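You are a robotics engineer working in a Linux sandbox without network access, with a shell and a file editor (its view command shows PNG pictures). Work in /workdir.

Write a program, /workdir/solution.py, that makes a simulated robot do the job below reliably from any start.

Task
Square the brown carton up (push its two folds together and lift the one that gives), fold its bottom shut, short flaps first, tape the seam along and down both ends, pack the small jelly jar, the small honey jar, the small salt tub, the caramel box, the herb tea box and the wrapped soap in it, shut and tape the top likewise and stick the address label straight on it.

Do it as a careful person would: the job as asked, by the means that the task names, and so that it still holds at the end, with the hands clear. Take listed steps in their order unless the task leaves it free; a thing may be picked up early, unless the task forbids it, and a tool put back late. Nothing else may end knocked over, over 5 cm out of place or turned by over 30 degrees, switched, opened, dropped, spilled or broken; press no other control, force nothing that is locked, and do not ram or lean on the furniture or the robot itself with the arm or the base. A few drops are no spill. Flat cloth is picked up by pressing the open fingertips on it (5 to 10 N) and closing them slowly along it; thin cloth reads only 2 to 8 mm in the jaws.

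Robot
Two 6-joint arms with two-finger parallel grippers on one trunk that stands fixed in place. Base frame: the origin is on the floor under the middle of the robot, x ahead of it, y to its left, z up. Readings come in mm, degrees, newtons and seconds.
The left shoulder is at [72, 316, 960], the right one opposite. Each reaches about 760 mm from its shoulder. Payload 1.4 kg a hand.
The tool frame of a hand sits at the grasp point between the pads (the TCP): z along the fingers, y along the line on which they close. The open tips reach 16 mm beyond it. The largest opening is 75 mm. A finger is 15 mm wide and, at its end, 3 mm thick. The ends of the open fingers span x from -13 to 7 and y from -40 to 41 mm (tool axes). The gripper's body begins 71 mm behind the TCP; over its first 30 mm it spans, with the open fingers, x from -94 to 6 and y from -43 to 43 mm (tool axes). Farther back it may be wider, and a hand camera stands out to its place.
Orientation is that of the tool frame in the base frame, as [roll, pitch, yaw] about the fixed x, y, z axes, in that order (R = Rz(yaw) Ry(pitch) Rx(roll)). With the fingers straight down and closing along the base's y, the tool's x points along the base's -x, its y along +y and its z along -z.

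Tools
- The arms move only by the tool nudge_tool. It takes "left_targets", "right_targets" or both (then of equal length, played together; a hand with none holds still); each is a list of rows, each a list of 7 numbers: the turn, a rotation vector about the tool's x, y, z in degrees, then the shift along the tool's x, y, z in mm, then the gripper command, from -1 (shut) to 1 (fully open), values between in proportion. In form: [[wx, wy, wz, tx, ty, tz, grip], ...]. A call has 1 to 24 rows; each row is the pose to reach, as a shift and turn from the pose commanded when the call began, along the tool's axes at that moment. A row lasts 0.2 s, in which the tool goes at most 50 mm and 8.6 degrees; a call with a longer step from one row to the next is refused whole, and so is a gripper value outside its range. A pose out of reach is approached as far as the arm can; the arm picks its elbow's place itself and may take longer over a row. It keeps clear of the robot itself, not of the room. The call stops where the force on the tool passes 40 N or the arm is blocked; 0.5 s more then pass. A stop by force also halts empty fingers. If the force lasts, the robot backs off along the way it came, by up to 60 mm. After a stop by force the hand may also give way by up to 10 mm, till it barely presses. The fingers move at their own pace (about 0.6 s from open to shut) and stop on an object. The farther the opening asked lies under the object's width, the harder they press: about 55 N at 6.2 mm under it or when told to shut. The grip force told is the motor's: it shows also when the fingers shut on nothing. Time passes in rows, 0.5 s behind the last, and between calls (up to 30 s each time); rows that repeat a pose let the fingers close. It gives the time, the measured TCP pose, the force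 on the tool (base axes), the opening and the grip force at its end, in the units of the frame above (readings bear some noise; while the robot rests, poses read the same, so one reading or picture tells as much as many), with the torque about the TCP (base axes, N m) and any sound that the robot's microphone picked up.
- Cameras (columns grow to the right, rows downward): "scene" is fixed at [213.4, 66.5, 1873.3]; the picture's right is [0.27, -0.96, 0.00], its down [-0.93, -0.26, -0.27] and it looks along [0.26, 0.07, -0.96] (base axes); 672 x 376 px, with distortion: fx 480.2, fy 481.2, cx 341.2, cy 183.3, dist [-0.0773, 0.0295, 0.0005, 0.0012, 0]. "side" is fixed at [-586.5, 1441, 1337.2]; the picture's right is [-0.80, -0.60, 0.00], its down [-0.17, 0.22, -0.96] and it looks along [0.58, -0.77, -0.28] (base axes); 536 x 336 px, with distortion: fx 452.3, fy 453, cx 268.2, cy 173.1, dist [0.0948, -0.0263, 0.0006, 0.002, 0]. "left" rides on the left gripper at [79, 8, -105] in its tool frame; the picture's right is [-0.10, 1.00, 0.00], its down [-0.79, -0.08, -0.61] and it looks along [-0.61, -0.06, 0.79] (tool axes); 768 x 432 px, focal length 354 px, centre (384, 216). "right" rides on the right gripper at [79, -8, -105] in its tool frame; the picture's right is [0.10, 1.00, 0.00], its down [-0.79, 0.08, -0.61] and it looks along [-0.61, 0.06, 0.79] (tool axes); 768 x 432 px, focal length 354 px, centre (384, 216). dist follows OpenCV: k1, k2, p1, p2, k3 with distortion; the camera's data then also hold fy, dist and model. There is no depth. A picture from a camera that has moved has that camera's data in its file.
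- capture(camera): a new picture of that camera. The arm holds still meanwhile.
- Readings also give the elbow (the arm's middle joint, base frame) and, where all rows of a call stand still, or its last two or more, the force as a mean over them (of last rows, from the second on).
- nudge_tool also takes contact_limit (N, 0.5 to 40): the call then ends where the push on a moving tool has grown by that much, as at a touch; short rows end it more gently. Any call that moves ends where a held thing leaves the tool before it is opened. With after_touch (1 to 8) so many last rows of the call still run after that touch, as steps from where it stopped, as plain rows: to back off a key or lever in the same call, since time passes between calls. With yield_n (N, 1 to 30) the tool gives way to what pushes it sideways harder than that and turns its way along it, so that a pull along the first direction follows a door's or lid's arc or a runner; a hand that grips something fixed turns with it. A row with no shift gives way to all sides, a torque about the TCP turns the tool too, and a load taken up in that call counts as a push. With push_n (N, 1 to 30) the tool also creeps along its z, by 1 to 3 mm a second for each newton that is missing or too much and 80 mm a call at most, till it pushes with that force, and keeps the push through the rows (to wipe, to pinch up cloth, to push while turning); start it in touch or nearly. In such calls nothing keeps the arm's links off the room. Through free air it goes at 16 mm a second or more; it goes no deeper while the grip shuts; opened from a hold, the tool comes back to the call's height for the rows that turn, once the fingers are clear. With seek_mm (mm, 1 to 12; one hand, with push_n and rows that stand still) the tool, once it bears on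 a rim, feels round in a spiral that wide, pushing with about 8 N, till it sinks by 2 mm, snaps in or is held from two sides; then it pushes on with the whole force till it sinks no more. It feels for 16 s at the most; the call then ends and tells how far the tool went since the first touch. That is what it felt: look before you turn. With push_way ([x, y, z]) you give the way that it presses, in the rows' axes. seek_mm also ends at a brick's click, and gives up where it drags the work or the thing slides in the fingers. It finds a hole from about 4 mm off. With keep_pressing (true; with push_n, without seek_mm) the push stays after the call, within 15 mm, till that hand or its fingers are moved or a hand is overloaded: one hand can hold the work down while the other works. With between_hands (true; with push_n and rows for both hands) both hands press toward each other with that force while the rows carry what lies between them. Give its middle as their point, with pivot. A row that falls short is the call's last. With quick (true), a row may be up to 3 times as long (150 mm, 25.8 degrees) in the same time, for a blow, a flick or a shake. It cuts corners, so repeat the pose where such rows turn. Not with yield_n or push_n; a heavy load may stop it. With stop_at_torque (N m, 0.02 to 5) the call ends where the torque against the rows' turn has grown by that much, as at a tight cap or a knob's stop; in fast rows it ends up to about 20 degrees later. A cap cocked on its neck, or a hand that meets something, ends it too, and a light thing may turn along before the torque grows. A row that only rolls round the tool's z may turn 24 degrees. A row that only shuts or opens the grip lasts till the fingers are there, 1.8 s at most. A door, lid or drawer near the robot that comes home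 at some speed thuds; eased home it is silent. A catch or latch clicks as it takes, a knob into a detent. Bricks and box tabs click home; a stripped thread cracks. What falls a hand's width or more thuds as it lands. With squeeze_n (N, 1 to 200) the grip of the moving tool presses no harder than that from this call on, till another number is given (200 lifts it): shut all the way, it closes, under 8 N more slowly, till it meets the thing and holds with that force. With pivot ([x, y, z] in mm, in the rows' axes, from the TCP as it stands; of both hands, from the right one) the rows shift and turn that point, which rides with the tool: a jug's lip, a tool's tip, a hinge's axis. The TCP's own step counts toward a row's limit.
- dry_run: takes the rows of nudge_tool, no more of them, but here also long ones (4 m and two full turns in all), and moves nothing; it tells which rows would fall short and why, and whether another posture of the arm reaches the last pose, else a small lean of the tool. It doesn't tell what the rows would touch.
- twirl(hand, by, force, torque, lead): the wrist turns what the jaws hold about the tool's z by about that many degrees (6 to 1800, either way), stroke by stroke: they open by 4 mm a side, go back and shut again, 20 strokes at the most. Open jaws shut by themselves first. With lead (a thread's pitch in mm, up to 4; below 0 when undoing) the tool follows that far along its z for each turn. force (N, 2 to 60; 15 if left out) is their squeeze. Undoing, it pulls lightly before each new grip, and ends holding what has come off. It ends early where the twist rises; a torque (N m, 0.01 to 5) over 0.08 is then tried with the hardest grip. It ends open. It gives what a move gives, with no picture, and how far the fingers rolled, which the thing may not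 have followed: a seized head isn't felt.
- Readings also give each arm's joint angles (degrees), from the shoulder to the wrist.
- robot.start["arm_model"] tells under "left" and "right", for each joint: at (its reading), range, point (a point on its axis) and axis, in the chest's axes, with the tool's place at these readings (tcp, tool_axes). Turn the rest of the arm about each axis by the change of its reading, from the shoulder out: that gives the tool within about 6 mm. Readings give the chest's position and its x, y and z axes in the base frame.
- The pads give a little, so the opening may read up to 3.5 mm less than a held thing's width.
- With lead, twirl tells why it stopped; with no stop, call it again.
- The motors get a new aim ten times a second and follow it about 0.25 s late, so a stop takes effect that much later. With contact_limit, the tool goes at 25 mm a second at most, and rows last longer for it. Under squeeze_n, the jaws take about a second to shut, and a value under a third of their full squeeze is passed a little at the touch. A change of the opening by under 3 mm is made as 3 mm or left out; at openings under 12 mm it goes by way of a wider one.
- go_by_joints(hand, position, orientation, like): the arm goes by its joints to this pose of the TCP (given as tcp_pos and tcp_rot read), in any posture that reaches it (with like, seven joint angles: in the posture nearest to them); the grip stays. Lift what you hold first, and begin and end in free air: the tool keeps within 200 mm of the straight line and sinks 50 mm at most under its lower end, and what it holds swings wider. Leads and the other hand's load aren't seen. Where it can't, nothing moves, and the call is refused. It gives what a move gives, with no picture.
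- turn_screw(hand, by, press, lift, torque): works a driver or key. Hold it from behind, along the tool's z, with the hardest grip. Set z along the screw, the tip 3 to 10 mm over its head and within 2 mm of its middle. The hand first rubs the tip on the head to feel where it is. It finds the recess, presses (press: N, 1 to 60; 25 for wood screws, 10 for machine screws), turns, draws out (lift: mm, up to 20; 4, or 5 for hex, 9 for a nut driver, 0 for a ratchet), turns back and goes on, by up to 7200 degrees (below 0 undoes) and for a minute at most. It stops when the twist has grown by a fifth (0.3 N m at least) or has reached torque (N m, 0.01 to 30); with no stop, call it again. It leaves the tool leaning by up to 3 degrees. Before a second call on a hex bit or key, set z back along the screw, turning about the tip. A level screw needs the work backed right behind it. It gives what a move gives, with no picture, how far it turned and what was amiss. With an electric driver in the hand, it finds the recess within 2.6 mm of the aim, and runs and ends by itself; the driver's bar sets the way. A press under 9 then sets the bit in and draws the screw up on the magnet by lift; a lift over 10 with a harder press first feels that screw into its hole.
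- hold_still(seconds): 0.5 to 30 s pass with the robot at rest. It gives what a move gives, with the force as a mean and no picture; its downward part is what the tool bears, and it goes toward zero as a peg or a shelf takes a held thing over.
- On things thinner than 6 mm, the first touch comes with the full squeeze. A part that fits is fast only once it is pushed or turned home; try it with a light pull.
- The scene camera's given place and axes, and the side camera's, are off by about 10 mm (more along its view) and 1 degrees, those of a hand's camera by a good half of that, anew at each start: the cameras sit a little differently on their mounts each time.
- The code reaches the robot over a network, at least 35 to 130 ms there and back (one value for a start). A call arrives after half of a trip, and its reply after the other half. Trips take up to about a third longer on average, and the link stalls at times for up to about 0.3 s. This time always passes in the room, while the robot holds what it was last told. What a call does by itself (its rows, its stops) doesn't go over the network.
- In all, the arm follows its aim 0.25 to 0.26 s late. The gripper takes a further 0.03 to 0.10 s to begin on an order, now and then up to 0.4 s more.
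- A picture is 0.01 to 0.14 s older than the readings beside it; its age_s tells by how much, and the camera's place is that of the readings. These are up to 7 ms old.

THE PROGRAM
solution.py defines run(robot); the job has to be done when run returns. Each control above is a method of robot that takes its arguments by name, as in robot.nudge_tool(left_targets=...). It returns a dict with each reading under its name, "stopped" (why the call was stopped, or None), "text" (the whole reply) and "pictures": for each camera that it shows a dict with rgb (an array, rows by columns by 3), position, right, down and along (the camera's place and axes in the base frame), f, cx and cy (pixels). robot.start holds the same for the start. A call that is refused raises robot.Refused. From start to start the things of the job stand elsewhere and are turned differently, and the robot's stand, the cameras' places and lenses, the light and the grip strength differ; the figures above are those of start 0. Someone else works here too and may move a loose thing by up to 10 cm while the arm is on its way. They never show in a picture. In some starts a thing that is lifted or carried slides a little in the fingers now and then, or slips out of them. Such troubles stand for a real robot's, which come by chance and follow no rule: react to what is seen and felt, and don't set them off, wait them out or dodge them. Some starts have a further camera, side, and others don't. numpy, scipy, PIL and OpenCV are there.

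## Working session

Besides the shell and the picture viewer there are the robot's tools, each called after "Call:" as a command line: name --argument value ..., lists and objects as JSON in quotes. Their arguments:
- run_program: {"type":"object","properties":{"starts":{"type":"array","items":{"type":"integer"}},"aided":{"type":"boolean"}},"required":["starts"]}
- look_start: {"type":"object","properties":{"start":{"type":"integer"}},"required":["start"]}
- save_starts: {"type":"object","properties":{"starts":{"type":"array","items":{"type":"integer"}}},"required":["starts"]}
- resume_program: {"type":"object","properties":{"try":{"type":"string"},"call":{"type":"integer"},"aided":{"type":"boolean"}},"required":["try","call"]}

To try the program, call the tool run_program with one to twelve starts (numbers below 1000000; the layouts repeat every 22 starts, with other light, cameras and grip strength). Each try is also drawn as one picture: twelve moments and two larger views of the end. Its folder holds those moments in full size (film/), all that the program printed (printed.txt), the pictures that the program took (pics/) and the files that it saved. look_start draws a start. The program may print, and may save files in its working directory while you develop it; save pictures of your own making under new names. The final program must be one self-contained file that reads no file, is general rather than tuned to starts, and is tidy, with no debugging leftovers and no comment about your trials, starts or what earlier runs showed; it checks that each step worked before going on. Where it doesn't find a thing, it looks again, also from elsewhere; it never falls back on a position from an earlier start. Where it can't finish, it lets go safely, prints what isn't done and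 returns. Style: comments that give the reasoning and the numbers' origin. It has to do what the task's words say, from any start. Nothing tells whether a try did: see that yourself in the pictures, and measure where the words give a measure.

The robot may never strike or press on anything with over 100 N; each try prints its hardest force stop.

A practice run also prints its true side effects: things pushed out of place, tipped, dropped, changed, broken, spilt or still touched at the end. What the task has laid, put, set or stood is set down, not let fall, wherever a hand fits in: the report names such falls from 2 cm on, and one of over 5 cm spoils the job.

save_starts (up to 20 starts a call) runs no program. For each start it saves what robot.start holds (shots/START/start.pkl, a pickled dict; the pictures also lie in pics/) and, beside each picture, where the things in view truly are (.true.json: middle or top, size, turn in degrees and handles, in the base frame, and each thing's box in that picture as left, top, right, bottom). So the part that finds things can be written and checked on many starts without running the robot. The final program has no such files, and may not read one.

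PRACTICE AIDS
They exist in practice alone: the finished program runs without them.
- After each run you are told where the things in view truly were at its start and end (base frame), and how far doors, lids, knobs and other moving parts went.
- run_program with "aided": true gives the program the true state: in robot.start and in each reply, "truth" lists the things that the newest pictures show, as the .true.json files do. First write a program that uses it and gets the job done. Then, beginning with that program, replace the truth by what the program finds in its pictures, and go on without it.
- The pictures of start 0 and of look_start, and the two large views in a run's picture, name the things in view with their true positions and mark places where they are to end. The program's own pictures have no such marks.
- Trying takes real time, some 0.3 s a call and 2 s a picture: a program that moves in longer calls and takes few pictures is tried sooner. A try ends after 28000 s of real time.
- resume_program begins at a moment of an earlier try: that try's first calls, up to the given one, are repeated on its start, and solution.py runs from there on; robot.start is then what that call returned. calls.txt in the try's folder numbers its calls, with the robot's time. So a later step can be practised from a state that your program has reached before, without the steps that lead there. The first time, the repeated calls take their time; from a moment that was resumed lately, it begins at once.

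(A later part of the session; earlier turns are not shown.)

Call:
run_program --starts '[182,183,184,185,186,187,188,189,190,191,192,193]'

```text
start 182: the program ran to its end; ended at 1073 s after 818 calls; force stops 0; side effects: none; picture: runs/136_start182/film.png
truly, at the start (base frame, mm): brown carton middle [421.0, 178.0, 722.0], turned -93.0 degrees; small jelly jar middle [363.0, 373.0, 751.0], turned -87.0 degrees; brown carton inside top [377.0, 181.0, 798.0], turned -93.0 degrees; small honey jar middle [444.0, 340.0, 751.0], turned -15.0 degrees; small salt tub middle [410.0, 467.0, 750.0], turned 110.0 degrees; caramel box middle [422.0, -165.0, 750.0], turned 171.0 degrees; herb tea box middle [364.0, -297.0, 752.0], turned -58.0 degrees; wrapped soap middle [390.0, -438.0, 737.0], turned 161.0 degrees; address label middle [622.0, 353.0, 795.0], turned -63.0 degrees; brown carton back bottom flap middle [325.0, 33.0, 731.0], turned to 0.0 degrees (shut 90.0, open 0.0); brown carton back wall middle [414.0, 29.0, 731.0], turned to 178.0 degrees (shut 90.0, open 0.0); brown carton left bottom flap middle [338.0, 218.0, 728.0], turned to 0.0 degrees (shut 90.0, open 0.0); brown carton front bottom flap middle [332.0, 183.0, 722.0], turned to 0.0 degrees (shut 90.0, open 0.0); brown carton left wall middle [423.0, 214.0, 728.0], turned to 2.0 degrees (shut 90.0, open 0.0); brown carton back top flap middle [502.0, 24.0, 731.0], turned to 0.0 degrees (shut 90.0, open 0.0); brown carton left top flap middle [508.0, 209.0, 728.0], turned to 0.0 degrees (shut 90.0, open 0.0)
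truly, at the end (base frame, mm): brown carton middle [467.0, -118.0, 772.0], turned 149.0 degrees; small jelly jar middle [591.0, -59.0, 758.0], turned 153.0 degrees; brown carton inside top [506.0, -52.0, 728.0], turned 149.0 degrees; small honey jar middle [471.0, 15.0, 758.0], turned -38.0 degrees; small salt tub middle [530.0, -18.0, 753.0], turned 18.0 degrees; caramel box middle [430.0, -51.0, 757.0], turned -120.0 degrees; herb tea box middle [543.0, -123.0, 759.0], turned -32.0 degrees; wrapped soap middle [489.0, -75.0, 740.0], turned 149.0 degrees; address label middle [525.0, -24.0, 825.0], turned -122.0 degrees; brown carton front top flap middle [486.0, -85.0, 823.0], turned to 90.3 degrees (shut 90.0, open 0.0); brown carton right top flap middle [442.0, -13.0, 819.0], turned to 90.0 degrees (shut 90.0, open 0.0); brown carton right wall middle [410.0, 7.0, 772.0], turned to 88.8 degrees (shut 90.0, open 0.0); brown carton front bottom flap middle [486.0, -85.0, 722.0], turned to 90.0 degrees (shut 90.0, open 0.0); brown carton left top flap middle [568.0, -90.0, 819.0], turned to 90.0 degrees (shut 90.0, open 0.0)
truly, parts that move: brown carton back bottom flap turns from 90 (shut) to 0 (open) degrees: 0 at the start, -1.3 to 90.3 on the way, 90 at the end; brown carton back wall turns from 90 (shut) to 0 (open) degrees: 178 at the start, 45 to 178 on the way, 91.2 at the end; brown carton left bottom flap turns from 90 (shut) to 0 (open) degrees: 0 at the start, -4.4 to 96.3 on the way, 89.7 at the end; brown carton front bottom flap turns from 90 (shut) to 0 (open) degrees: 0 at the start, 0 to 90.3 on the way, 90 at the end; brown carton left wall turns from 90 (shut) to 0 (open) degrees: 2 at the start, 2 to 135 on the way, 88.8 at the end; brown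 carton back top flap turns from 90 (shut) to 0 (open) degrees: 0 at the start, -2.1 to 90.3 on the way, 90.3 at the end; brown carton left top flap turns from 90 (shut) to 0 (open) degrees: 0 at the start, 0 to 106 on the way, 90 at the end; brown carton front top flap turns from 90 (shut) to 0 (open) degrees: 0 at the start, -2 to 90.3 on the way, 90.3 at the end

start 183: the program ran to its end; ended at 1243 s after 922 calls; force stops 0; side effects: none; picture: runs/136_start183/film.png
truly, at the start (base frame, mm): brown carton middle [544.0, 194.0, 722.0], turned -102.0 degrees; small jelly jar middle [590.0, 434.0, 751.0], turned 161.0 degrees; brown carton inside top [500.0, 203.0, 798.0], turned -102.0 degrees; small honey jar middle [643.0, 581.0, 751.0], turned 26.0 degrees; small salt tub middle [486.0, 562.0, 750.0], turned 170.0 degrees; caramel box middle [494.0, -109.0, 750.0], turned 178.0 degrees; herb tea box middle [486.0, -194.0, 752.0], turned -64.0 degrees; wrapped soap middle [491.0, -340.0, 737.0], turned 48.0 degrees; address label middle [747.0, 434.0, 795.0], turned -96.0 degrees; brown carton left bottom flap middle [468.0, 245.0, 728.0], turned to 0.0 degrees (shut 90.0, open 0.0); brown carton front bottom flap middle [457.0, 212.0, 722.0], turned to 0.0 degrees (shut 90.0, open 0.0); brown carton back bottom flap middle [427.0, 65.0, 731.0], turned to 0.0 degrees (shut 90.0, open 0.0); brown carton left wall middle [551.0, 228.0, 728.0], turned to 2.0 degrees (shut 90.0, open 0.0); brown carton right bottom flap middle [423.0, 30.0, 724.0], turned to -0.0 degrees (shut 90.0, open 0.0); brown carton back wall middle [514.0, 47.0, 731.0], turned to 178.0 degrees (shut 90.0, open 0.0); red tape gun middle [700.0, -235.0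, 749.0], turned 46.0 degrees
truly, at the end (base frame, mm): brown carton middle [449.0, -119.0, 772.0], turned 146.0 degrees; small jelly jar middle [575.0, -65.0, 758.0], turned 136.0 degrees; brown carton inside top [492.0, -56.0, 728.0], turned 146.0 degrees; small honey jar middle [467.0, 12.0, 758.0], turned -21.0 degrees; small salt tub middle [533.0, -24.0, 756.0], turned 112.0 degrees; caramel box middle [411.0, -50.0, 757.0], turned -125.0 degrees; herb tea box middle [529.0, -123.0, 759.0], turned -20.0 degrees; wrapped soap middle [480.0, -78.0, 740.0], turned -35.0 degrees; address label middle [513.0, -28.0, 825.0], turned -124.0 degrees; brown carton front top flap middle [470.0, -87.0, 823.0], turned to 90.3 degrees (shut 90.0, open 0.0); brown carton right top flap middle [430.0, -13.0, 819.0], turned to 90.0 degrees (shut 90.0, open 0.0); brown carton right wall middle [399.0, 8.0, 772.0], turned to 88.8 degrees (shut 90.0, open 0.0); brown carton left top flap middle [552.0, -97.0, 819.0], turned to 90.0 degrees (shut 90.0, open 0.0); brown carton front bottom flap middle [470.0, -87.0, 722.0], turned to 90.0 degrees (shut 90.0, open 0.0); brown carton back top flap middle [512.0, -22.0, 823.0], turned to 90.2 degrees (shut 90.0, open 0.0)
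truly, parts that move: brown carton left bottom flap turns from 90 (shut) to 0 (open) degrees: 0 at the start, -3.5 to 114.9 on the way, 89.7 at the end; brown carton front bottom flap turns from 90 (shut) to 0 (open) degrees: 0 at the start, -1.4 to 90.3 on the way, 90 at the end; brown carton back bottom flap turns from 90 (shut) to 0 (open) degrees: 0 at the start, -1.5 to 90.3 on the way, 90 at the end; brown carton left wall turns from 90 (shut) to 0 (open) degrees: 2 at the start, 2 to 135 on the way, 88.8 at the end; brown carton right bottom flap turns from 90 (shut) to 0 (open) degrees: -0 at the start, -0 to 121.1 on the way, 89.7 at the end; brown carton back wall turns from 90 (shut) to 0 (open) degrees: 178 at the start, 45 to 178 on the way, 91.2 at the end; brown carton right wall turns from 90 (shut) to 0 (open) degrees: 2 at the start, 2 to 135 on the way, 88.8 at the end; brown carton back top flap turns from 90 (shut) to 0 (open) degrees: 0 at the start, -2.3 to 90.3 on the way, 90.2 at the end

start 184: the program ran to its end; ended at 1085 s after 806 calls; force stops 0; side effects: none; picture: runs/136_start184/film.png
truly, at the start (base frame, mm): brown carton middle [430.0, 125.0, 722.0], turned -61.0 degrees; small jelly jar middle [352.0, 292.0, 751.0], turned 175.0 degrees; brown carton inside top [390.0, 104.0, 798.0], turned -61.0 degrees; small honey jar middle [559.0, 305.0, 751.0], turned 135.0 degrees; small salt tub middle [415.0, 390.0, 750.0], turned -33.0 degrees; caramel box middle [382.0, -146.0, 750.0], turned 130.0 degrees; herb tea box middle [357.0, -278.0, 752.0], turned 31.0 degrees; wrapped soap middle [398.0, -442.0, 737.0], turned 177.0 degrees; address label middle [578.0, 424.0, 795.0], turned -72.0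 degrees; brown carton back bottom flap middle [423.0, -49.0, 731.0], turned to 0.0 degrees (shut 90.0, open 0.0); brown carton front bottom flap middle [352.0, 83.0, 722.0], turned to 0.0 degrees (shut 90.0, open 0.0); brown carton left bottom flap middle [338.0, 115.0, 728.0], turned to 0.0 degrees (shut 90.0, open 0.0); brown carton back wall middle [501.0, -6.0, 731.0], turned to 178.0 degrees (shut 90.0, open 0.0); brown carton left wall middle [413.0, 156.0, 728.0], turned to 2.0 degrees (shut 90.0, open 0.0); brown carton back top flap middle [579.0, 36.0, 731.0], turned to 0.0 degrees (shut 90.0, open 0.0); brown carton left top flap middle [487.0, 197.0, 728.0], turned to 0.0 degrees (shut 90.0, open 0.0)
truly, at the end (base frame, mm): brown carton middle [461.0, -112.0, 772.0], turned 146.0 degrees; small jelly jar middle [592.0, -62.0, 758.0], turned 71.0 degrees; brown carton inside top [503.0, -48.0, 728.0], turned 146.0 degrees; small honey jar middle [471.0, 19.0, 758.0], turned 113.0 degrees; small salt tub middle [530.0, -13.0, 753.0], turned -131.0 degrees; caramel box middle [426.0, -51.0, 757.0], turned 145.0 degrees; herb tea box middle [538.0, -120.0, 759.0], turned 56.0 degrees; wrapped soap middle [485.0, -71.0, 740.0], turned 146.0 degrees; address label middle [523.0, -18.0, 825.0], turned -124.0 degrees; brown carton front top flap middle [482.0, -80.0, 823.0], turned to 90.3 degrees (shut 90.0, open 0.0); brown carton right top flap middle [441.0, -6.0, 819.0], turned to 90.0 degrees (shut 90.0, open 0.0); brown carton right wall middle [409.0, 15.0, 772.0], turned to 88.7 degrees (shut 90.0, open 0.0); brown carton left top flap middle [563.0, -89.0, 819.0], turned to 90.0 degrees (shut 90.0, open 0.0); brown carton front bottom flap middle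 [482.0, -80.0, 722.0], turned to 90.0 degrees (shut 90.0, open 0.0); label feeder middle [603.0, 432.0, 757.0], turned -72.0 degrees; red tape gun middle [598.0, -291.0, 749.0], turned 46.0 degrees
truly, parts that move: brown carton back bottom flap turns from 90 (shut) to 0 (open) degrees: 0 at the start, -1.4 to 90.3 on the way, 90 at the end; brown carton front bottom flap turns from 90 (shut) to 0 (open) degrees: 0 at the start, 0 to 90.3 on the way, 90 at the end; brown carton left bottom flap turns from 90 (shut) to 0 (open) degrees: 0 at the start, -4.8 to 115.7 on the way, 89.7 at the end; brown carton back wall turns from 90 (shut) to 0 (open) degrees: 178 at the start, 45 to 178 on the way, 91.3 at the end; brown carton left wall turns from 90 (shut) to 0 (open) degrees: 2 at the start, 2 to 135 on the way, 88.7 at the end; brown carton back top flap turns from 90 (shut) to 0 (open) degrees: 0 at the start, -2.6 to 90.3 on the way, 90.2 at the end; brown carton left top flap turns from 90 (shut) to 0 (open) degrees: 0 at the start, 0 to 105.2 on the way, 90 at the end; brown carton front top flap turns from 90 (shut) to 0 (open) degrees: 0 at the start, -1.9 to 90.3 on the way, 90.3 at the end

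start 185: the program ran to its end; ended at 1100 s after 845 calls; force stops 0; side effects: none; picture: runs/136_start185/film.png
truly, at the start (base frame, mm): brown carton middle [477.0, 170.0, 722.0], turned -54.0 degrees; small jelly jar middle [419.0, 429.0, 751.0], turned -41.0 degrees; brown carton inside top [441.0, 144.0, 798.0], turned -54.0 degrees; small honey jar middle [410.0, 520.0, 751.0], turned 40.0 degrees; small salt tub middle [551.0, 598.0, 750.0], turned -99.0 degrees; caramel box middle [364.0, 2.0, 750.0], turned -71.0 degrees; herb tea box middle [366.0, -135.0, 752.0], turned -157.0 degrees; wrapped soap middle [386.0, -399.0, 737.0], turned -124.0 degrees; address label middle [563.0, 470.0, 795.0], turned -73.0 degrees; brown carton front bottom flap middle [405.0, 119.0, 722.0], turned to 0.0 degrees (shut 90.0, open 0.0); brown carton left bottom flap middle [388.0, 149.0, 728.0], turned to 0.0 degrees (shut 90.0, open 0.0); brown carton back bottom flap middle [493.0, -3.0, 731.0], turned to 0.0 degrees (shut 90.0, open 0.0); brown carton right bottom flap middle [516.0, -29.0, 724.0], turned to -0.0 degrees (shut 90.0, open 0.0); brown carton left wall middle [457.0, 199.0, 728.0], turned to 2.0 degrees (shut 90.0, open 0.0); brown carton back wall middle [565.0, 49.0, 731.0], turned to 178.0 degrees (shut 90.0, open 0.0); red tape gun middle [589.0, -163.0, 749.0], turned 58.0 degrees
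truly, at the end (base frame, mm): brown carton middle [422.0, -17.0, 772.0], turned 149.0 degrees; small jelly jar middle [547.0, 47.0, 758.0], turned -179.0 degrees; brown carton inside top [462.0, 48.0, 728.0], turned 149.0 degrees; small honey jar middle [429.0, 121.0, 758.0], turned -50.0 degrees; small salt tub middle [493.0, 87.0, 753.0], turned 154.0 degrees; caramel box middle [384.0, 50.0, 757.0], turned -120.0 degrees; herb tea box middle [493.0, -20.0, 759.0], turned -123.0 degrees; wrapped soap middle [446.0, 23.0, 740.0], turned 151.0 degrees; address label middle [482.0, 76.0, 825.0], turned -123.0 degrees; brown carton right wall middle [366.0, 107.0, 772.0], turned to 88.7 degrees (shut 90.0, open 0.0); brown carton right top flap middle [399.0, 88.0, 819.0], turned to 90.0 degrees (shut 90.0, open 0.0); brown carton back top flap middle [480.0, 83.0, 823.0], turned to 90.3 degrees (shut 90.0, open 0.0); brown carton back wall middle [500.0, 115.0, 772.0], turned to 91.3 degrees (shut 90.0, open 0.0); brown carton front top flap middle [442.0, 15.0, 823.0], turned to 90.3 degrees (shut 90.0, open 0.0); brown carton back bottom flap middle [480.0, 83.0, 722.0], turned to 90.0 degrees (shut 90.0, open 0.0); label feeder middle [588.0, 478.0, 757.0], turned -73.0 degrees
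truly, parts that move: brown carton front bottom flap turns from 90 (shut) to 0 (open) degrees: 0 at the start, -0.4 to 90.3 on the way, 90 at the end; brown carton left bottom flap turns from 90 (shut) to 0 (open) degrees: 0 at the start, -3.7 to 116.9 on the way, 89.7 at the end; brown carton back bottom flap turns from 90 (shut) to 0 (open) degrees: 0 at the start, -1.4 to 90.3 on the way, 90 at the end; brown carton right bottom flap turns from 90 (shut) to 0 (open) degrees: -0 at the start, -0 to 126.5 on the way, 89.7 at the end; brown carton left wall turns from 90 (shut) to 0 (open) degrees: 2 at the start, 2 to 135 on the way, 88.7 at the end; brown carton back wall turns from 90 (shut) to 0 (open) degrees: 178 at the start, 45 to 178 on the way, 91.3 at the end; brown carton left top flap turns from 90 (shut) to 0 (open) degrees: 0 at the start, 0 to 106.2 on the way, 90 at the end; brown carton front top flap turns from 90 (shut) to 0 (open) degrees: 0 at the start, -1.8 to 90.3 on the way, 90.3 at the end

start 186: the program ran to its end; ended at 1104 s after 837 calls; force stops 1, the hardest at 44 N; side effects: none; picture: runs/136_start186/film.png
truly, at the start (base frame, mm): brown carton middle [485.0, 225.0, 722.0], turned -90.0 degrees; small jelly jar middle [508.0, 632.0, 751.0], turned -177.0 degrees; brown carton inside top [440.0, 225.0, 798.0], turned -90.0 degrees; small honey jar middle [442.0, 427.0, 751.0], turned -118.0 degrees; small salt tub middle [437.0, 659.0, 750.0], turned 89.0 degrees; caramel box middle [340.0, -223.0, 750.0], turned -92.0 degrees; herb tea box middle [360.0, -93.0, 752.0], turned -134.0 degrees; wrapped soap middle [357.0, -330.0, 737.0], turned -131.0 degrees; address label middle [555.0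, 485.0, 795.0], turned -90.0 degrees; brown carton back bottom flap middle [396.0, 75.0, 731.0], turned to 0.0 degrees (shut 90.0, open 0.0); brown carton back wall middle [485.0, 75.0, 731.0], turned to 178.0 degrees (shut 90.0, open 0.0); brown carton left bottom flap middle [400.0, 260.0, 728.0], turned to 0.0 degrees (shut 90.0, open 0.0); brown carton front bottom flap middle [396.0, 225.0, 722.0], turned to 0.0 degrees (shut 90.0, open 0.0); brown carton left wall middle [485.0, 260.0, 728.0], turned to 2.0 degrees (shut 90.0, open 0.0); brown carton back top flap middle [574.0, 75.0, 731.0], turned to 0.0 degrees (shut 90.0, open 0.0); brown carton left top flap middle [570.0, 260.0, 728.0], turned to 0.0 degrees (shut 90.0, open 0.0)
truly, at the end (base frame, mm): brown carton middle [424.0, -50.0, 772.0], turned 149.0 degrees; small jelly jar middle [549.0, 17.0, 758.0], turned 13.0 degrees; brown carton inside top [464.0, 16.0, 728.0], turned 149.0 degrees; small honey jar middle [430.0, 91.0, 758.0], turned 148.0 degrees; small salt tub middle [486.0, 60.0, 753.0], turned -165.0 degrees; caramel box middle [386.0, 13.0, 757.0], turned -27.0 degrees; herb tea box middle [501.0, -55.0, 759.0], turned -122.0 degrees; wrapped soap middle [447.0, -12.0, 740.0], turned 146.0 degrees; address label middle [484.0, 49.0, 825.0], turned -120.0 degrees; brown carton right wall middle [367.0, 75.0, 772.0], turned to 88.7 degrees (shut 90.0, open 0.0); brown carton right top flap middle [400.0, 56.0, 819.0], turned to 90.0 degrees (shut 90.0, open 0.0); brown carton back top flap middle [481.0, 51.0, 823.0], turned to 90.3 degrees (shut 90.0, open 0.0); brown carton front top flap middle [444.0, -17.0, 823.0], turned to 90.3 degrees (shut 90.0, open 0.0); brown carton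 back wall middle [501.0, 83.0, 772.0], turned to 91.3 degrees (shut 90.0, open 0.0); label feeder middle [581.0, 485.0, 757.0], turned -90.0 degrees
truly, parts that move: brown carton back bottom flap turns from 90 (shut) to 0 (open) degrees: 0 at the start, -1.8 to 90.3 on the way, 90 at the end; brown carton back wall turns from 90 (shut) to 0 (open) degrees: 178 at the start, 45 to 178 on the way, 91.3 at the end; brown carton left bottom flap turns from 90 (shut) to 0 (open) degrees: 0 at the start, -5 to 106.7 on the way, 89.7 at the end; brown carton front bottom flap turns from 90 (shut) to 0 (open) degrees: 0 at the start, -1.3 to 90.3 on the way, 90 at the end; brown carton left wall turns from 90 (shut) to 0 (open) degrees: 2 at the start, 2 to 135 on the way, 88.7 at the end; brown carton back top flap turns from 90 (shut) to 0 (open) degrees: 0 at the start, -1.9 to 90.3 on the way, 90.3 at the end; brown carton left top flap turns from 90 (shut) to 0 (open) degrees: 0 at the start, 0 to 105.7 on the way, 90 at the end; brown carton front top flap turns from 90 (shut) to 0 (open) degrees: 0 at the start, -1.6 to 90.3 on the way, 90.3 at the end

start 187: the program ran to its end; ended at 1019 s after 784 calls; force stops 0; side effects: none; picture: runs/136_start187/film.png
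truly, at the start (base frame, mm): brown carton middle [553.0, 82.0, 722.0], turned -100.0 degrees; small jelly jar middle [502.0, 304.0, 751.0], turned -26.0 degrees; brown carton inside top [509.0, 89.0, 798.0], turned -100.0 degrees; small honey jar middle [534.0, 448.0, 751.0], turned -176.0 degrees; small salt tub middle [443.0, 480.0, 750.0], turned 1.0 degrees; caramel box middle [431.0, -258.0, 750.0], turned 178.0 degrees; herb tea box middle [385.0, -334.0, 752.0], turned 78.0 degrees; wrapped soap middle [442.0, -435.0, 737.0], turned 12.0 degrees; address label middle [657.0, 319.0, 795.0], turned -59.0 degrees; red tape gun middle [654.0, -352.0, 749.0], turned 36.0 degrees
truly, at the end (base frame, mm): brown carton middle [458.0, -119.0, 772.0], turned 148.0 degrees; small jelly jar middle [589.0, -56.0, 758.0], turned 129.0 degrees; brown carton inside top [499.0, -54.0, 728.0], turned 148.0 degrees; small honey jar middle [474.0, 11.0, 758.0], turned -60.0 degrees; small salt tub middle [539.0, -22.0, 756.0], turned -82.0 degrees; caramel box middle [420.0, -56.0, 757.0], turned -123.0 degrees; herb tea box middle [538.0, -111.0, 759.0], turned 161.0 degrees; wrapped soap middle [487.0, -76.0, 740.0], turned -33.0 degrees; address label middle [522.0, -25.0, 825.0], turned -122.0 degrees; brown carton front top flap middle [478.0, -86.0, 823.0], turned to 90.3 degrees (shut 90.0, open 0.0); brown carton right top flap middle [435.0, -13.0, 819.0], turned to 90.0 degrees (shut 90.0, open 0.0); brown carton right wall middle [403.0, 7.0, 772.0], turned to 88.6 degrees (shut 90.0, open 0.0); brown carton front bottom flap middle [478.0, -86.0, 722.0], turned to 90.0 degrees (shut 90.0, open 0.0); brown carton left top flap middle [559.0, -93.0, 819.0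], turned to 90.0 degrees (shut 90.0, open 0.0); brown carton back top flap middle [517.0, -19.0, 823.0], turned to 90.3 degrees (shut 90.0, open 0.0)
truly, parts that move: brown carton left bottom flap turns from 90 (shut) to 0 (open) degrees: 0 at the start, -3.8 to 120.1 on the way, 89.7 at the end; brown carton right bottom flap turns from 90 (shut) to 0 (open) degrees: -0 at the start, -0 to 115.7 on the way, 89.7 at the end; brown carton front bottom flap turns from 90 (shut) to 0 (open) degrees: 0 at the start, -0.1 to 90.3 on the way, 90 at the end; brown carton back bottom flap turns from 90 (shut) to 0 (open) degrees: 0 at the start, -0.6 to 90.3 on the way, 90 at the end; brown carton back wall turns from 90 (shut) to 0 (open) degrees: 178 at the start, 45 to 178 on the way, 91.4 at the end; brown carton right wall turns from 90 (shut) to 0 (open) degrees: 2 at the start, 2 to 135 on the way, 88.6 at the end; brown carton back top flap turns from 90 (shut) to 0 (open) degrees: 0 at the start, -3.3 to 90.3 on the way, 90.3 at the end; brown carton right top flap turns from 90 (shut) to 0 (open) degrees: -0 at the start, -0 to 103.9 on the way, 90 at the end

start 188: the program ran to its end; ended at 1025 s after 772 calls; force stops 1, the hardest at 40 N; side effects: none; picture: runs/136_start188/film.png
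truly, at the start (base frame, mm): brown carton middle [344.0, 114.0, 722.0], turned -86.0 degrees; small jelly jar middle [409.0, 344.0, 751.0], turned 69.0 degrees; brown carton inside top [300.0, 112.0, 798.0], turned -86.0 degrees; small honey jar middle [318.0, 343.0, 751.0], turned -179.0 degrees; small salt tub middle [325.0, 498.0, 750.0], turned -127.0 degrees; caramel box middle [338.0, -197.0, 750.0], turned 148.0 degrees; herb tea box middle [325.0, -322.0, 752.0], turned 38.0 degrees; wrapped soap middle [316.0, -418.0, 737.0], turned 86.0 degrees; address label middle [634.0, 353.0, 795.0], turned -98.0 degrees; brown carton back bottom flap middle [265.0, -41.0, 731.0], turned to 0.0 degrees (shut 90.0, open 0.0); brown carton back wall middle [354.0, -35.0, 731.0], turned to 178.0 degrees (shut 90.0, open 0.0); brown carton back top flap middle [442.0, -30.0, 731.0], turned to 0.0 degrees (shut 90.0, open 0.0); brown carton front bottom flap middle [256.0, 109.0, 722.0], turned to 0.0 degrees (shut 90.0, open 0.0); brown carton right top flap middle [441.0, -65.0, 724.0], turned to -0.0 degrees (shut 90.0, open 0.0); brown carton left bottom flap middle [257.0, 144.0, 728.0], turned to 0.0 degrees (shut 90.0, open 0.0); brown carton left wall middle [342.0, 149.0, 728.0], turned to 2.0 degrees (shut 90.0, open 0.0)
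truly, at the end (base frame, mm): brown carton middle [467.0, -121.0, 772.0], turned 148.0 degrees; small jelly jar middle [597.0, -61.0, 758.0], turned -50.0 degrees; brown carton inside top [508.0, -56.0, 728.0], turned 148.0 degrees; small honey jar middle [471.0, 16.0, 758.0], turned 169.0 degrees; small salt tub middle [535.0, -17.0, 753.0], turned 130.0 degrees; caramel box middle [433.0, -65.0, 757.0], turned 154.0 degrees; herb tea box middle [548.0, -123.0, 759.0], turned 58.0 degrees; wrapped soap middle [494.0, -81.0, 740.0], turned 148.0 degrees; address label middle [526.0, -24.0, 825.0], turned -121.0 degrees; brown carton front top flap middle [487.0, -89.0, 823.0], turned to 90.3 degrees (shut 90.0, open 0.0); red tape gun middle [548.0, -335.0, 749.0], turned 48.0 degrees; brown carton right top flap middle [445.0, -15.0, 819.0], turned to 90.0 degrees (shut 90.0, open 0.0); brown carton right wall middle [412.0, 5.0, 772.0], turned to 88.6 degrees (shut 90.0, open 0.0); brown carton front bottom flap middle [487.0, -89.0, 722.0], turned to 90.0 degrees (shut 90.0, open 0.0); brown carton left top flap middle [568.0, -95.0, 819.0], turned to 90.0 degrees (shut 90.0, open 0.0)
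truly, parts that move: brown carton back bottom flap turns from 90 (shut) to 0 (open) degrees: 0 at the start, -1.4 to 90.3 on the way, 90 at the end; brown carton back wall turns from 90 (shut) to 0 (open) degrees: 178 at the start, 46 to 178 on the way, 91.4 at the end; brown carton back top flap turns from 90 (shut) to 0 (open) degrees: 0 at the start, -0.7 to 90.3 on the way, 90.3 at the end; brown carton front bottom flap turns from 90 (shut) to 0 (open) degrees: 0 at the start, 0 to 90.3 on the way, 90 at the end; brown carton right top flap turns from 90 (shut) to 0 (open) degrees: -0 at the start, -0.4 to 101.9 on the way, 90 at the end; brown carton left bottom flap turns from 90 (shut) to 0 (open) degrees: 0 at the start, -4.9 to 116 on the way, 89.7 at the end; brown carton left wall turns from 90 (shut) to 0 (open) degrees: 2 at the start, 2 to 134 on the way, 88.6 at the end; brown carton left top flap turns from 90 (shut) to 0 (open) degrees: 0 at the start, 0 to 104.8 on the way, 90 at the end

start 189: the program ran to its end; ended at 1058 s after 814 calls; force stops 0; side effects: none; picture: runs/136_start189/film.png
truly, at the start (base frame, mm): brown carton middle [458.0, 78.0, 722.0], turned -99.0 degrees; small jelly jar middle [520.0, 467.0, 751.0], turned 168.0 degrees; brown carton inside top [414.0, 84.0, 798.0], turned -99.0 degrees; small honey jar middle [360.0, 385.0, 751.0], turned 32.0 degrees; small salt tub middle [430.0, 295.0, 750.0], turned -96.0 degrees; caramel box middle [397.0, -253.0, 750.0], turned -8.0 degrees; herb tea box middle [379.0, -349.0, 752.0], turned -65.0 degrees; wrapped soap middle [381.0, -507.0, 737.0], turned -6.0 degrees; address label middle [585.0, 334.0, 795.0], turned -88.0 degrees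; brown carton back bottom flap middle [348.0, -57.0, 731.0], turned to 0.0 degrees (shut 90.0, open 0.0); brown carton back wall middle [436.0, -71.0, 731.0], turned to 178.0 degrees (shut 90.0, open 0.0); brown carton front bottom flap middle [371.0, 91.0, 722.0], turned to 0.0 degrees (shut 90.0, open 0.0); brown carton back top flap middle [524.0, -84.0, 731.0], turned to 0.0 degrees (shut 90.0, open 0.0); brown carton left bottom flap middle [380.0, 125.0, 728.0], turned to 0.0 degrees (shut 90.0, open 0.0); brown carton left wall middle [464.0, 112.0, 728.0], turned to 2.0 degrees (shut 90.0, open 0.0); brown carton front top flap middle [546.0, 65.0, 722.0], turned to 0.0 degrees (shut 90.0, open 0.0)
truly, at the end (base frame, mm): brown carton middle [457.0, -121.0, 772.0], turned 150.0 degrees; small jelly jar middle [577.0, -60.0, 758.0], turned -75.0 degrees; brown carton inside top [496.0, -54.0, 728.0], turned 150.0 degrees; small honey jar middle [461.0, 13.0, 758.0], turned -58.0 degrees; small salt tub middle [526.0, -19.0, 753.0], turned -120.0 degrees; caramel box middle [418.0, -51.0, 757.0], turned 60.0 degrees; herb tea box middle [536.0, -122.0, 759.0], turned -30.0 degrees; wrapped soap middle [484.0, -79.0, 740.0], turned -30.0 degrees; address label middle [513.0, -26.0, 825.0], turned -121.0 degrees; brown carton front top flap middle [477.0, -88.0, 823.0], turned to 90.3 degrees (shut 90.0, open 0.0); brown carton right top flap middle [431.0, -16.0, 819.0], turned to 90.0 degrees (shut 90.0, open 0.0); brown carton right wall middle [398.0, 3.0, 772.0], turned to 88.7 degrees (shut 90.0, open 0.0); brown carton front bottom flap middle [477.0, -88.0, 722.0], turned to 90.0 degrees (shut 90.0, open 0.0); brown carton left top flap middle [558.0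, -91.0, 819.0], turned to 90.0 degrees (shut 90.0, open 0.0); label feeder middle [611.0, 336.0, 757.0], turned -88.0 degrees; red tape gun middle [597.0, -341.0, 749.0], turned 46.0 degrees
truly, parts that move: brown carton back bottom flap turns from 90 (shut) to 0 (open) degrees: 0 at the start, -1.4 to 90.3 on the way, 90 at the end; brown carton back wall turns from 90 (shut) to 0 (open) degrees: 178 at the start, 45 to 178 on the way, 91.3 at the end; brown carton front bottom flap turns from 90 (shut) to 0 (open) degrees: 0 at the start, 0 to 90.3 on the way, 90 at the end; brown carton back top flap turns from 90 (shut) to 0 (open) degrees: 0 at the start, -2.2 to 90.3 on the way, 90.3 at the end; brown carton left bottom flap turns from 90 (shut) to 0 (open) degrees: 0 at the start, -3.5 to 100.5 on the way, 89.7 at the end; brown carton left wall turns from 90 (shut) to 0 (open) degrees: 2 at the start, 2 to 135 on the way, 88.7 at the end; brown carton front top flap turns from 90 (shut) to 0 (open) degrees: 0 at the start, -1.8 to 90.3 on the way, 90.3 at the end; brown carton right bottom flap turns from 90 (shut) to 0 (open) degrees: -0 at the start, -0 to 117.1 on the way, 89.7 at the end

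start 190: the program ran to its end; ended at 1165 s after 860 calls; force stops 0; side effects: none; picture: runs/136_start190/film.png
truly, at the start (base frame, mm): brown carton middle [459.0, 228.0, 722.0], turned -63.0 degrees; small jelly jar middle [320.0, 163.0, 751.0], turned -97.0 degrees; brown carton inside top [419.0, 208.0, 798.0], turned -63.0 degrees; small honey jar middle [337.0, 466.0, 751.0], turned -79.0 degrees; small salt tub middle [395.0, 702.0, 750.0], turned -75.0 degrees; caramel box middle [318.0, 17.0, 750.0], turned -112.0 degrees; herb tea box middle [345.0, -109.0, 752.0], turned 135.0 degrees; wrapped soap middle [372.0, -259.0, 737.0], turned 83.0 degrees; address label middle [450.0, 529.0, 795.0], turned -74.0 degrees; brown carton left bottom flap middle [368.0, 221.0, 728.0], turned to 0.0 degrees (shut 90.0, open 0.0); brown carton back bottom flap middle [447.0, 54.0, 731.0], turned to 0.0 degrees (shut 90.0, open 0.0); brown carton left wall middle [443.0, 259.0, 728.0], turned to 2.0 degrees (shut 90.0, open 0.0); brown carton front bottom flap middle [380.0, 188.0, 722.0], turned to 0.0 degrees (shut 90.0, open 0.0); brown carton right bottom flap middle [466.0, 25.0, 724.0], turned to -0.0 degrees (shut 90.0, open 0.0); label feeder middle [475.0, 537.0, 757.0], turned -74.0 degrees; brown carton left top flap middle [519.0, 297.0, 728.0], turned to 0.0 degrees (shut 90.0, open 0.0)
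truly, at the end (base frame, mm): brown carton middle [413.0, -74.0, 772.0], turned 152.0 degrees; small jelly jar middle [541.0, -4.0, 758.0], turned 129.0 degrees; brown carton inside top [449.0, -6.0, 728.0], turned 152.0 degrees; small honey jar middle [411.0, 67.0, 758.0], turned -166.0 degrees; small salt tub middle [469.0, 32.0, 753.0], turned -129.0 degrees; caramel box middle [375.0, -4.0, 757.0], turned -117.0 degrees; herb tea box middle [484.0, -65.0, 759.0], turned 150.0 degrees; wrapped soap middle [431.0, -32.0, 740.0], turned 151.0 degrees; address label middle [463.0, 29.0, 825.0], turned -116.0 degrees; brown carton right wall middle [349.0, 47.0, 772.0], turned to 88.7 degrees (shut 90.0, open 0.0); brown carton right top flap middle [383.0, 30.0, 819.0], turned to 90.0 degrees (shut 90.0, open 0.0); brown carton front top flap middle [431.0, -40.0, 823.0], turned to 90.3 degrees (shut 90.0, open 0.0); label feeder middle [475.0, 537.0, 757.0], turned -74.0 degrees; brown carton back top flap middle [465.0, 30.0, 823.0], turned to 90.3 degrees (shut 90.0, open 0.0); brown carton back wall middle [483.0, 64.0, 772.0], turned to 91.3 degrees (shut 90.0, open 0.0); red tape gun middle [562.0, -229.0, 749.0], turned 50.0 degrees
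truly, parts that move: brown carton left bottom flap turns from 90 (shut) to 0 (open) degrees: 0 at the start, -3.9 to 121.1 on the way, 89.7 at the end; brown carton back bottom flap turns from 90 (shut) to 0 (open) degrees: 0 at the start, -0.9 to 90.3 on the way, 90 at the end; brown carton left wall turns from 90 (shut) to 0 (open) degrees: 2 at the start, 2 to 135 on the way, 88.7 at the end; brown carton front bottom flap turns from 90 (shut) to 0 (open) degrees: 0 at the start, -0.1 to 90.3 on the way, 90 at the end; brown carton right bottom flap turns from 90 (shut) to 0 (open) degrees: -0 at the start, -0 to 119.3 on the way, 89.7 at the end; brown carton left top flap turns from 90 (shut) to 0 (open) degrees: 0 at the start, 0 to 103.2 on the way, 90 at the end; brown carton front top flap turns from 90 (shut) to 0 (open) degrees: 0 at the start, -1.7 to 90.3 on the way, 90.3 at the end; brown carton back wall turns from 90 (shut) to 0 (open) degrees: 178 at the start, 45 to 178 on the way, 91.3 at the end

start 191: the program ran to its end; ended at 1048 s after 794 calls; force stops 0; side effects: none; picture: runs/136_start191/film.png
truly, at the start (base frame, mm): brown carton middle [514.0, 193.0, 722.0], turned -101.0 degrees; small jelly jar middle [414.0, 375.0, 751.0], turned 143.0 degrees; brown carton inside top [470.0, 201.0, 798.0], turned -101.0 degrees; small honey jar middle [425.0, 481.0, 751.0], turned 60.0 degrees; small salt tub middle [606.0, 549.0, 750.0], turned -17.0 degrees; caramel box middle [449.0, -266.0, 750.0], turned 98.0 degrees; herb tea box middle [405.0, -102.0, 752.0], turned -83.0 degrees; wrapped soap middle [424.0, -353.0, 737.0], turned 176.0 degrees; address label middle [705.0, 432.0, 795.0], turned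 -123.0 degrees; red tape gun middle [640.0, -270.0, 749.0], turned 45.0 degrees; brown carton left bottom flap middle [438.0, 244.0, 728.0], turned to 0.0 degrees (shut 90.0, open 0.0)
truly, at the end (base frame, mm): brown carton middle [459.0, -117.0, 772.0], turned 147.0 degrees; small jelly jar middle [586.0, -54.0, 758.0], turned 20.0 degrees; brown carton inside top [501.0, -53.0, 728.0], turned 147.0 degrees; small honey jar middle [470.0, 24.0, 758.0], turned 36.0 degrees; small salt tub middle [525.0, -16.0, 753.0], turned -160.0 degrees; caramel box middle [418.0, -46.0, 757.0], turned 62.0 degrees; herb tea box middle [531.0, -126.0, 759.0], turned -33.0 degrees; wrapped soap middle [485.0, -80.0, 740.0], turned 146.0 degrees; address label middle [524.0, -26.0, 825.0], turned -123.0 degrees; brown carton front top flap middle [480.0, -85.0, 823.0], turned to 90.3 degrees (shut 90.0, open 0.0); brown carton right top flap middle [438.0, -11.0, 819.0], turned to 90.0 degrees (shut 90.0, open 0.0); brown carton right wall middle [405.0, 9.0, 772.0], turned to 88.6 degrees (shut 90.0, open 0.0); brown carton left top flap middle [561.0, -93.0, 819.0], turned to 90.0 degrees (shut 90.0, open 0.0); brown carton front bottom flap middle [480.0, -85.0, 722.0], turned to 90.0 degrees (shut 90.0, open 0.0); brown carton back top flap middle [519.0, -19.0, 823.0], turned to 90.2 degrees (shut 90.0, open 0.0)
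truly, parts that move: brown carton left bottom flap turns from 90 (shut) to 0 (open) degrees: 0 at the start, -3.6 to 128.7 on the way, 89.7 at the end; brown carton front bottom flap turns from 90 (shut) to 0 (open) degrees: 0 at the start, 0 to 90.3 on the way, 90 at the end; brown carton left wall turns from 90 (shut) to 0 (open) degrees: 2 at the start, 2 to 135 on the way, 88.6 at the end; brown carton back bottom flap turns from 90 (shut) to 0 (open) degrees: 0 at the start, -1.4 to 90.3 on the way, 90 at the end; brown carton right bottom flap turns from 90 (shut) to 0 (open) degrees: -0 at the start, -0 to 117.3 on the way, 89.7 at the end; brown carton left top flap turns from 90 (shut) to 0 (open) degrees: 0 at the start, 0 to 105.7 on the way, 90 at the end; brown carton right wall turns from 90 (shut) to 0 (open) degrees: 2 at the start, 2 to 135 on the way, 88.6 at the end; brown carton back wall turns from 90 (shut) to 0 (open) degrees: 178 at the start, 45 to 178 on the way, 91.4 at the end

start 192: the program ran to its end; ended at 1081 s after 823 calls; force stops 0; side effects: none; picture: runs/136_start192/film.png
truly, at the start (base frame, mm): brown carton middle [555.0, 119.0, 722.0], turned -107.0 degrees; small jelly jar middle [539.0, 518.0, 751.0], turned -166.0 degrees; brown carton inside top [512.0, 132.0, 798.0], turned -107.0 degrees; small honey jar middle [384.0, 335.0, 751.0], turned -179.0 degrees; small salt tub middle [412.0, 531.0, 750.0], turned 56.0 degrees; caramel box middle [450.0, -200.0, 750.0], turned -94.0 degrees; herb tea box middle [382.0, -212.0, 752.0], turned 163.0 degrees; wrapped soap middle [409.0, -370.0, 737.0], turned -78.0 degrees; address label middle [605.0, 385.0, 795.0], turned -90.0 degrees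; brown carton right bottom flap middle [420.0, -34.0, 724.0], turned to -0.0 degrees (shut 90.0, open 0.0); brown carton back bottom flap middle [426.0, 1.0, 731.0], turned to 0.0 degrees (shut 90.0, open 0.0); brown carton back wall middle [511.0, -25.0, 731.0], turned to 178.0 degrees (shut 90.0, open 0.0); brown carton left bottom flap middle [484.0, 177.0, 728.0], turned to 0.0 degrees (shut 90.0, open 0.0); brown carton front bottom flap middle [470.0, 145.0, 722.0], turned to 0.0 degrees (shut 90.0, open 0.0); brown carton back top flap middle [596.0, -51.0, 731.0], turned to 0.0 degrees (shut 90.0, open 0.0); brown carton left wall middle [565.0, 152.0, 728.0], turned to 2.0 degrees (shut 90.0, open 0.0)
truly, at the end (base frame, mm): brown carton middle [459.0, -115.0, 772.0], turned 149.0 degrees; small jelly jar middle [584.0, -55.0, 758.0], turned -76.0 degrees; brown carton inside top [499.0, -50.0, 728.0], turned 149.0 degrees; small honey jar middle [463.0, 24.0, 758.0], turned 95.0 degrees; small salt tub middle [528.0, -11.0, 753.0], turned -48.0 degrees; caramel box middle [428.0, -46.0, 757.0], turned -116.0 degrees; herb tea box middle [540.0, -122.0, 759.0], turned 149.0 degrees; address label middle [518.0, -19.0, 825.0], turned -121.0 degrees; brown carton front top flap middle [479.0, -83.0, 823.0], turned to 90.3 degrees (shut 90.0, open 0.0); brown carton right top flap middle [436.0, -11.0, 819.0], turned to 90.0 degrees (shut 90.0, open 0.0); brown carton right wall middle [403.0, 9.0, 772.0], turned to 89.6 degrees (shut 90.0, open 0.0); brown carton front bottom flap middle [479.0, -83.0, 722.0], turned to 90.0 degrees (shut 90.0, open 0.0); brown carton left top flap middle [561.0, -88.0, 819.0], turned to 90.0 degrees (shut 90.0, open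 0.0)
truly, parts that move: brown carton right bottom flap turns from 90 (shut) to 0 (open) degrees: -0 at the start, -0 to 115.1 on the way, 89.7 at the end; brown carton back bottom flap turns from 90 (shut) to 0 (open) degrees: 0 at the start, -0.6 to 90.3 on the way, 90 at the end; brown carton back wall turns from 90 (shut) to 0 (open) degrees: 178 at the start, 45 to 178 on the way, 90.4 at the end; brown carton left bottom flap turns from 90 (shut) to 0 (open) degrees: 0 at the start, -3.6 to 112.1 on the way, 89.7 at the end; brown carton front bottom flap turns from 90 (shut) to 0 (open) degrees: 0 at the start, -0.1 to 90.3 on the way, 90 at the end; brown carton back top flap turns from 90 (shut) to 0 (open) degrees: 0 at the start, -0.1 to 90.3 on the way, 90.3 at the end; brown carton left wall turns from 90 (shut) to 0 (open) degrees: 2 at the start, 2 to 135 on the way, 89.6 at the end; brown carton right wall turns from 90 (shut) to 0 (open) degrees: 2 at the start, 2 to 135 on the way, 89.6 at the end

start 193: the program ran to its end; ended at 1012 s after 781 calls; force stops 0; side effects: none; picture: runs/136_start193/film.png
truly, at the start (base frame, mm): brown carton middle [485.0, 75.0, 722.0], turned -90.0 degrees; small jelly jar middle [433.0, 266.0, 751.0], turned -35.0 degrees; brown carton inside top [440.0, 75.0, 798.0], turned -90.0 degrees; small honey jar middle [507.0, 452.0, 751.0], turned -70.0 degrees; small salt tub middle [341.0, 399.0, 750.0], turned 109.0 degrees; caramel box middle [333.0, -496.0, 750.0], turned 93.0 degrees; herb tea box middle [327.0, -334.0, 752.0], turned -88.0 degrees; wrapped soap middle [347.0, -421.0, 737.0], turned 63.0 degrees; address label middle [555.0, 335.0, 795.0], turned -90.0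 degrees; brown carton back bottom flap middle [396.0, -75.0, 731.0], turned to 0.0 degrees (shut 90.0, open 0.0); brown carton right bottom flap middle [400.0, -110.0, 724.0], turned to -0.0 degrees (shut 90.0, open 0.0); brown carton front bottom flap middle [396.0, 75.0, 722.0], turned to 0.0 degrees (shut 90.0, open 0.0); brown carton left bottom flap middle [400.0, 110.0, 728.0], turned to 0.0 degrees (shut 90.0, open 0.0); brown carton back wall middle [485.0, -75.0, 731.0], turned to 178.0 degrees (shut 90.0, open 0.0); brown carton left wall middle [485.0, 110.0, 728.0], turned to 2.0 degrees (shut 90.0, open 0.0); brown carton back top flap middle [574.0, -75.0, 731.0], turned to 0.0 degrees (shut 90.0, open 0.0)
truly, at the end (base frame, mm): brown carton middle [458.0, -118.0, 772.0], turned 146.0 degrees; small jelly jar middle [588.0, -68.0, 758.0], turned -52.0 degrees; brown carton inside top [501.0, -54.0, 728.0], turned 146.0 degrees; small honey jar middle [467.0, 20.0, 758.0], turned -90.0 degrees; small salt tub middle [524.0, -20.0, 753.0], turned -3.0 degrees; caramel box middle [424.0, -49.0, 757.0], turned -123.0 degrees; herb tea box middle [540.0, -122.0, 759.0], turned -41.0 degrees; wrapped soap middle [481.0, -76.0, 740.0], turned -34.0 degrees; address label middle [519.0, -26.0, 825.0], turned -124.0 degrees; brown carton front top flap middle [479.0, -86.0, 823.0], turned to 90.3 degrees (shut 90.0, open 0.0); brown carton right top flap middle [439.0, -12.0, 819.0], turned to 90.0 degrees (shut 90.0, open 0.0); label feeder middle [581.0, 335.0, 757.0], turned -90.0 degrees; brown carton right wall middle [406.0, 9.0, 772.0], turned to 88.6 degrees (shut 90.0, open 0.0); red tape gun middle [579.0, -357.0, 749.0], turned 49.0 degrees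; brown carton left top flap middle [560.0, -95.0, 819.0], turned to 90.0 degrees (shut 90.0, open 0.0); brown carton front bottom flap middle [479.0, -86.0, 722.0], turned to 90.0 degrees (shut 90.0, open 0.0)
truly, parts that move: brown carton back bottom flap turns from 90 (shut) to 0 (open) degrees: 0 at the start, -1.6 to 90.3 on the way, 90 at the end; brown carton right bottom flap turns from 90 (shut) to 0 (open) degrees: -0 at the start, -0 to 112.7 on the way, 89.8 at the end; brown carton front bottom flap turns from 90 (shut) to 0 (open) degrees: 0 at the start, -1.5 to 90.3 on the way, 90 at the end; brown carton left bottom flap turns from 90 (shut) to 0 (open) degrees: 0 at the start, -4.5 to 101.6 on the way, 89.7 at the end; brown carton back wall turns from 90 (shut) to 0 (open) degrees: 178 at the start, 45 to 178 on the way, 91.4 at the end; brown carton left wall turns from 90 (shut) to 0 (open) degrees: 2 at the start, 2 to 135 on the way, 88.6 at the end; brown carton back top flap turns from 90 (shut) to 0 (open) degrees: 0 at the start, -2.7 to 90.3 on the way, 90.2 at the end; brown carton right wall turns from 90 (shut) to 0 (open) degrees: 2 at the start, 2 to 135 on the way, 88.6 at the end
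```

```bash
cd /workdir; wc -c runs/136_start*/printed.txt; cat dev/tapes.py; python3 dev/tapes.py 136; ls v/tapes_136*
```

```text
0 runs/136_start182/printed.txt
0 runs/136_start183/printed.txt
0 runs/136_start184/printed.txt
0 runs/136_start185/printed.txt
0 runs/136_start186/printed.txt
0 runs/136_start187/printed.txt
0 runs/136_start188/printed.txt
0 runs/136_start189/printed.txt
0 runs/136_start190/printed.txt
0 runs/136_start191/printed.txt
0 runs/136_start192/printed.txt
0 runs/136_start193/printed.txt
0 total
"""tapes.py RUN: crops of the program's own pictures after each taping -> v/tapes_RUN_k.png"""
import re,glob,os,sys,json,cv2,numpy as np
sys.path.insert(0,'/workdir'); from mont import mont
run=sys.argv[1]
def crop(f,size=(300,215)):
    im=cv2.imread(f); c=json.load(open(f[:-3]+'json'))
    b,g,r=[im[...,i].astype(float) for i in range(3)]
    m=((r-b)/(r+g+b+30)>0.16)&(r>60)&(g>0.45*r)&(g<0.9*r)
    A=np.c_[c['right'],c['down'],c['along']]; P=np.array([[x,y,z] for x in(380,620) for y in(-220,90) for z in(730,900)],float)
    Q=(P-c['position'])@A; ok=Q[:,2]>40; px=Q[ok,:2]/Q[ok,2:]*c['f']+[c['cx'],c['cy']]
    z=np.zeros(m.shape,np.uint8); cv2.fillConvexPoly(z,cv2.convexHull(np.clip(px,-5000,5000).astype(np.int32)),1)
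    m=cv2.morphologyEx((m&(z>0)).astype(np.uint8),cv2.MORPH_OPEN,np.ones((7,7)))
    n,l,st,_=cv2.connectedComponentsWithStats(cv2.dilate(m,np.ones((5,5))))
    if n<2: return cv2.resize(im,size)
    x,y,w,h,_=st[1+st[1:,4].argmax()]; s=max(w/size[0],h/size[1])*1.15; cx,cy=x+w/2,y+h/2
    return cv2.warpAffine(im,np.array([[1/s,0,size[0]/2-cx/s],[0,1/s,size[1]/2-cy/s]]),size,flags=cv2.INTER_CUBIC)
rows=[]
for d in sorted(glob.glob(f'/workdir/runs/{run}_start*')):
    ps={int(os.path.basename(f).split('_')[0]):f for f in glob.glob(d+'/pics/*.png')}
    cam=lambda n: ps[n].split('_')[-1][0] if n in ps else '-'
    seq=''.join(cam(n) for n in range(max(ps)+1))
    hits=[m for m in re.finditer(r'-(l)-{1,3}(r)-{1,4}slr(slr)',seq) if m.start()>250]
    print(d,[m.start() for m in hits])
    for k,m in enumerate(hits):
        ns=[m.start(1),m.start(2),m.start(3),m.start(3)+1,m.start(3)+2]
        rows.append(([crop(ps[n]) for n in ns],[f'{d[-3:]} #{k} {t}' for t in('Lpeek','Rpeek','scene','left','right')]))
per=6
for k in range(0,len(rows),per):
    mont([i for r in rows[k:k+per] for i in r[0]],f'/workdir/v/tapes_{run}_{k//per}.png',5,1,[i for r in rows[k:k+per] for i in r[1]])
/workdir/runs/136_start182 [373, 784]
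/workdir/runs/136_start183 [363, 492, 895]
/workdir/runs/136_start184 [364, 775]
/workdir/runs/136_start185 [371, 787]
/workdir/runs/136_start186 [364, 780]
/workdir/runs/136_start187 [349, 755]
/workdir/runs/136_start188 [348, 753]
/workdir/runs/136_start189 [378, 779]
/workdir/runs/136_start190 [381, 805]
/workdir/runs/136_start191 [358, 764]
/workdir/runs/136_start192 [382, 793]
/workdir/runs/136_start193 [362, 763]
v/tapes_136_0.png
v/tapes_136_1.png
v/tapes_136_2.png
v/tapes_136_3.png
v/tapes_136_4.png
```

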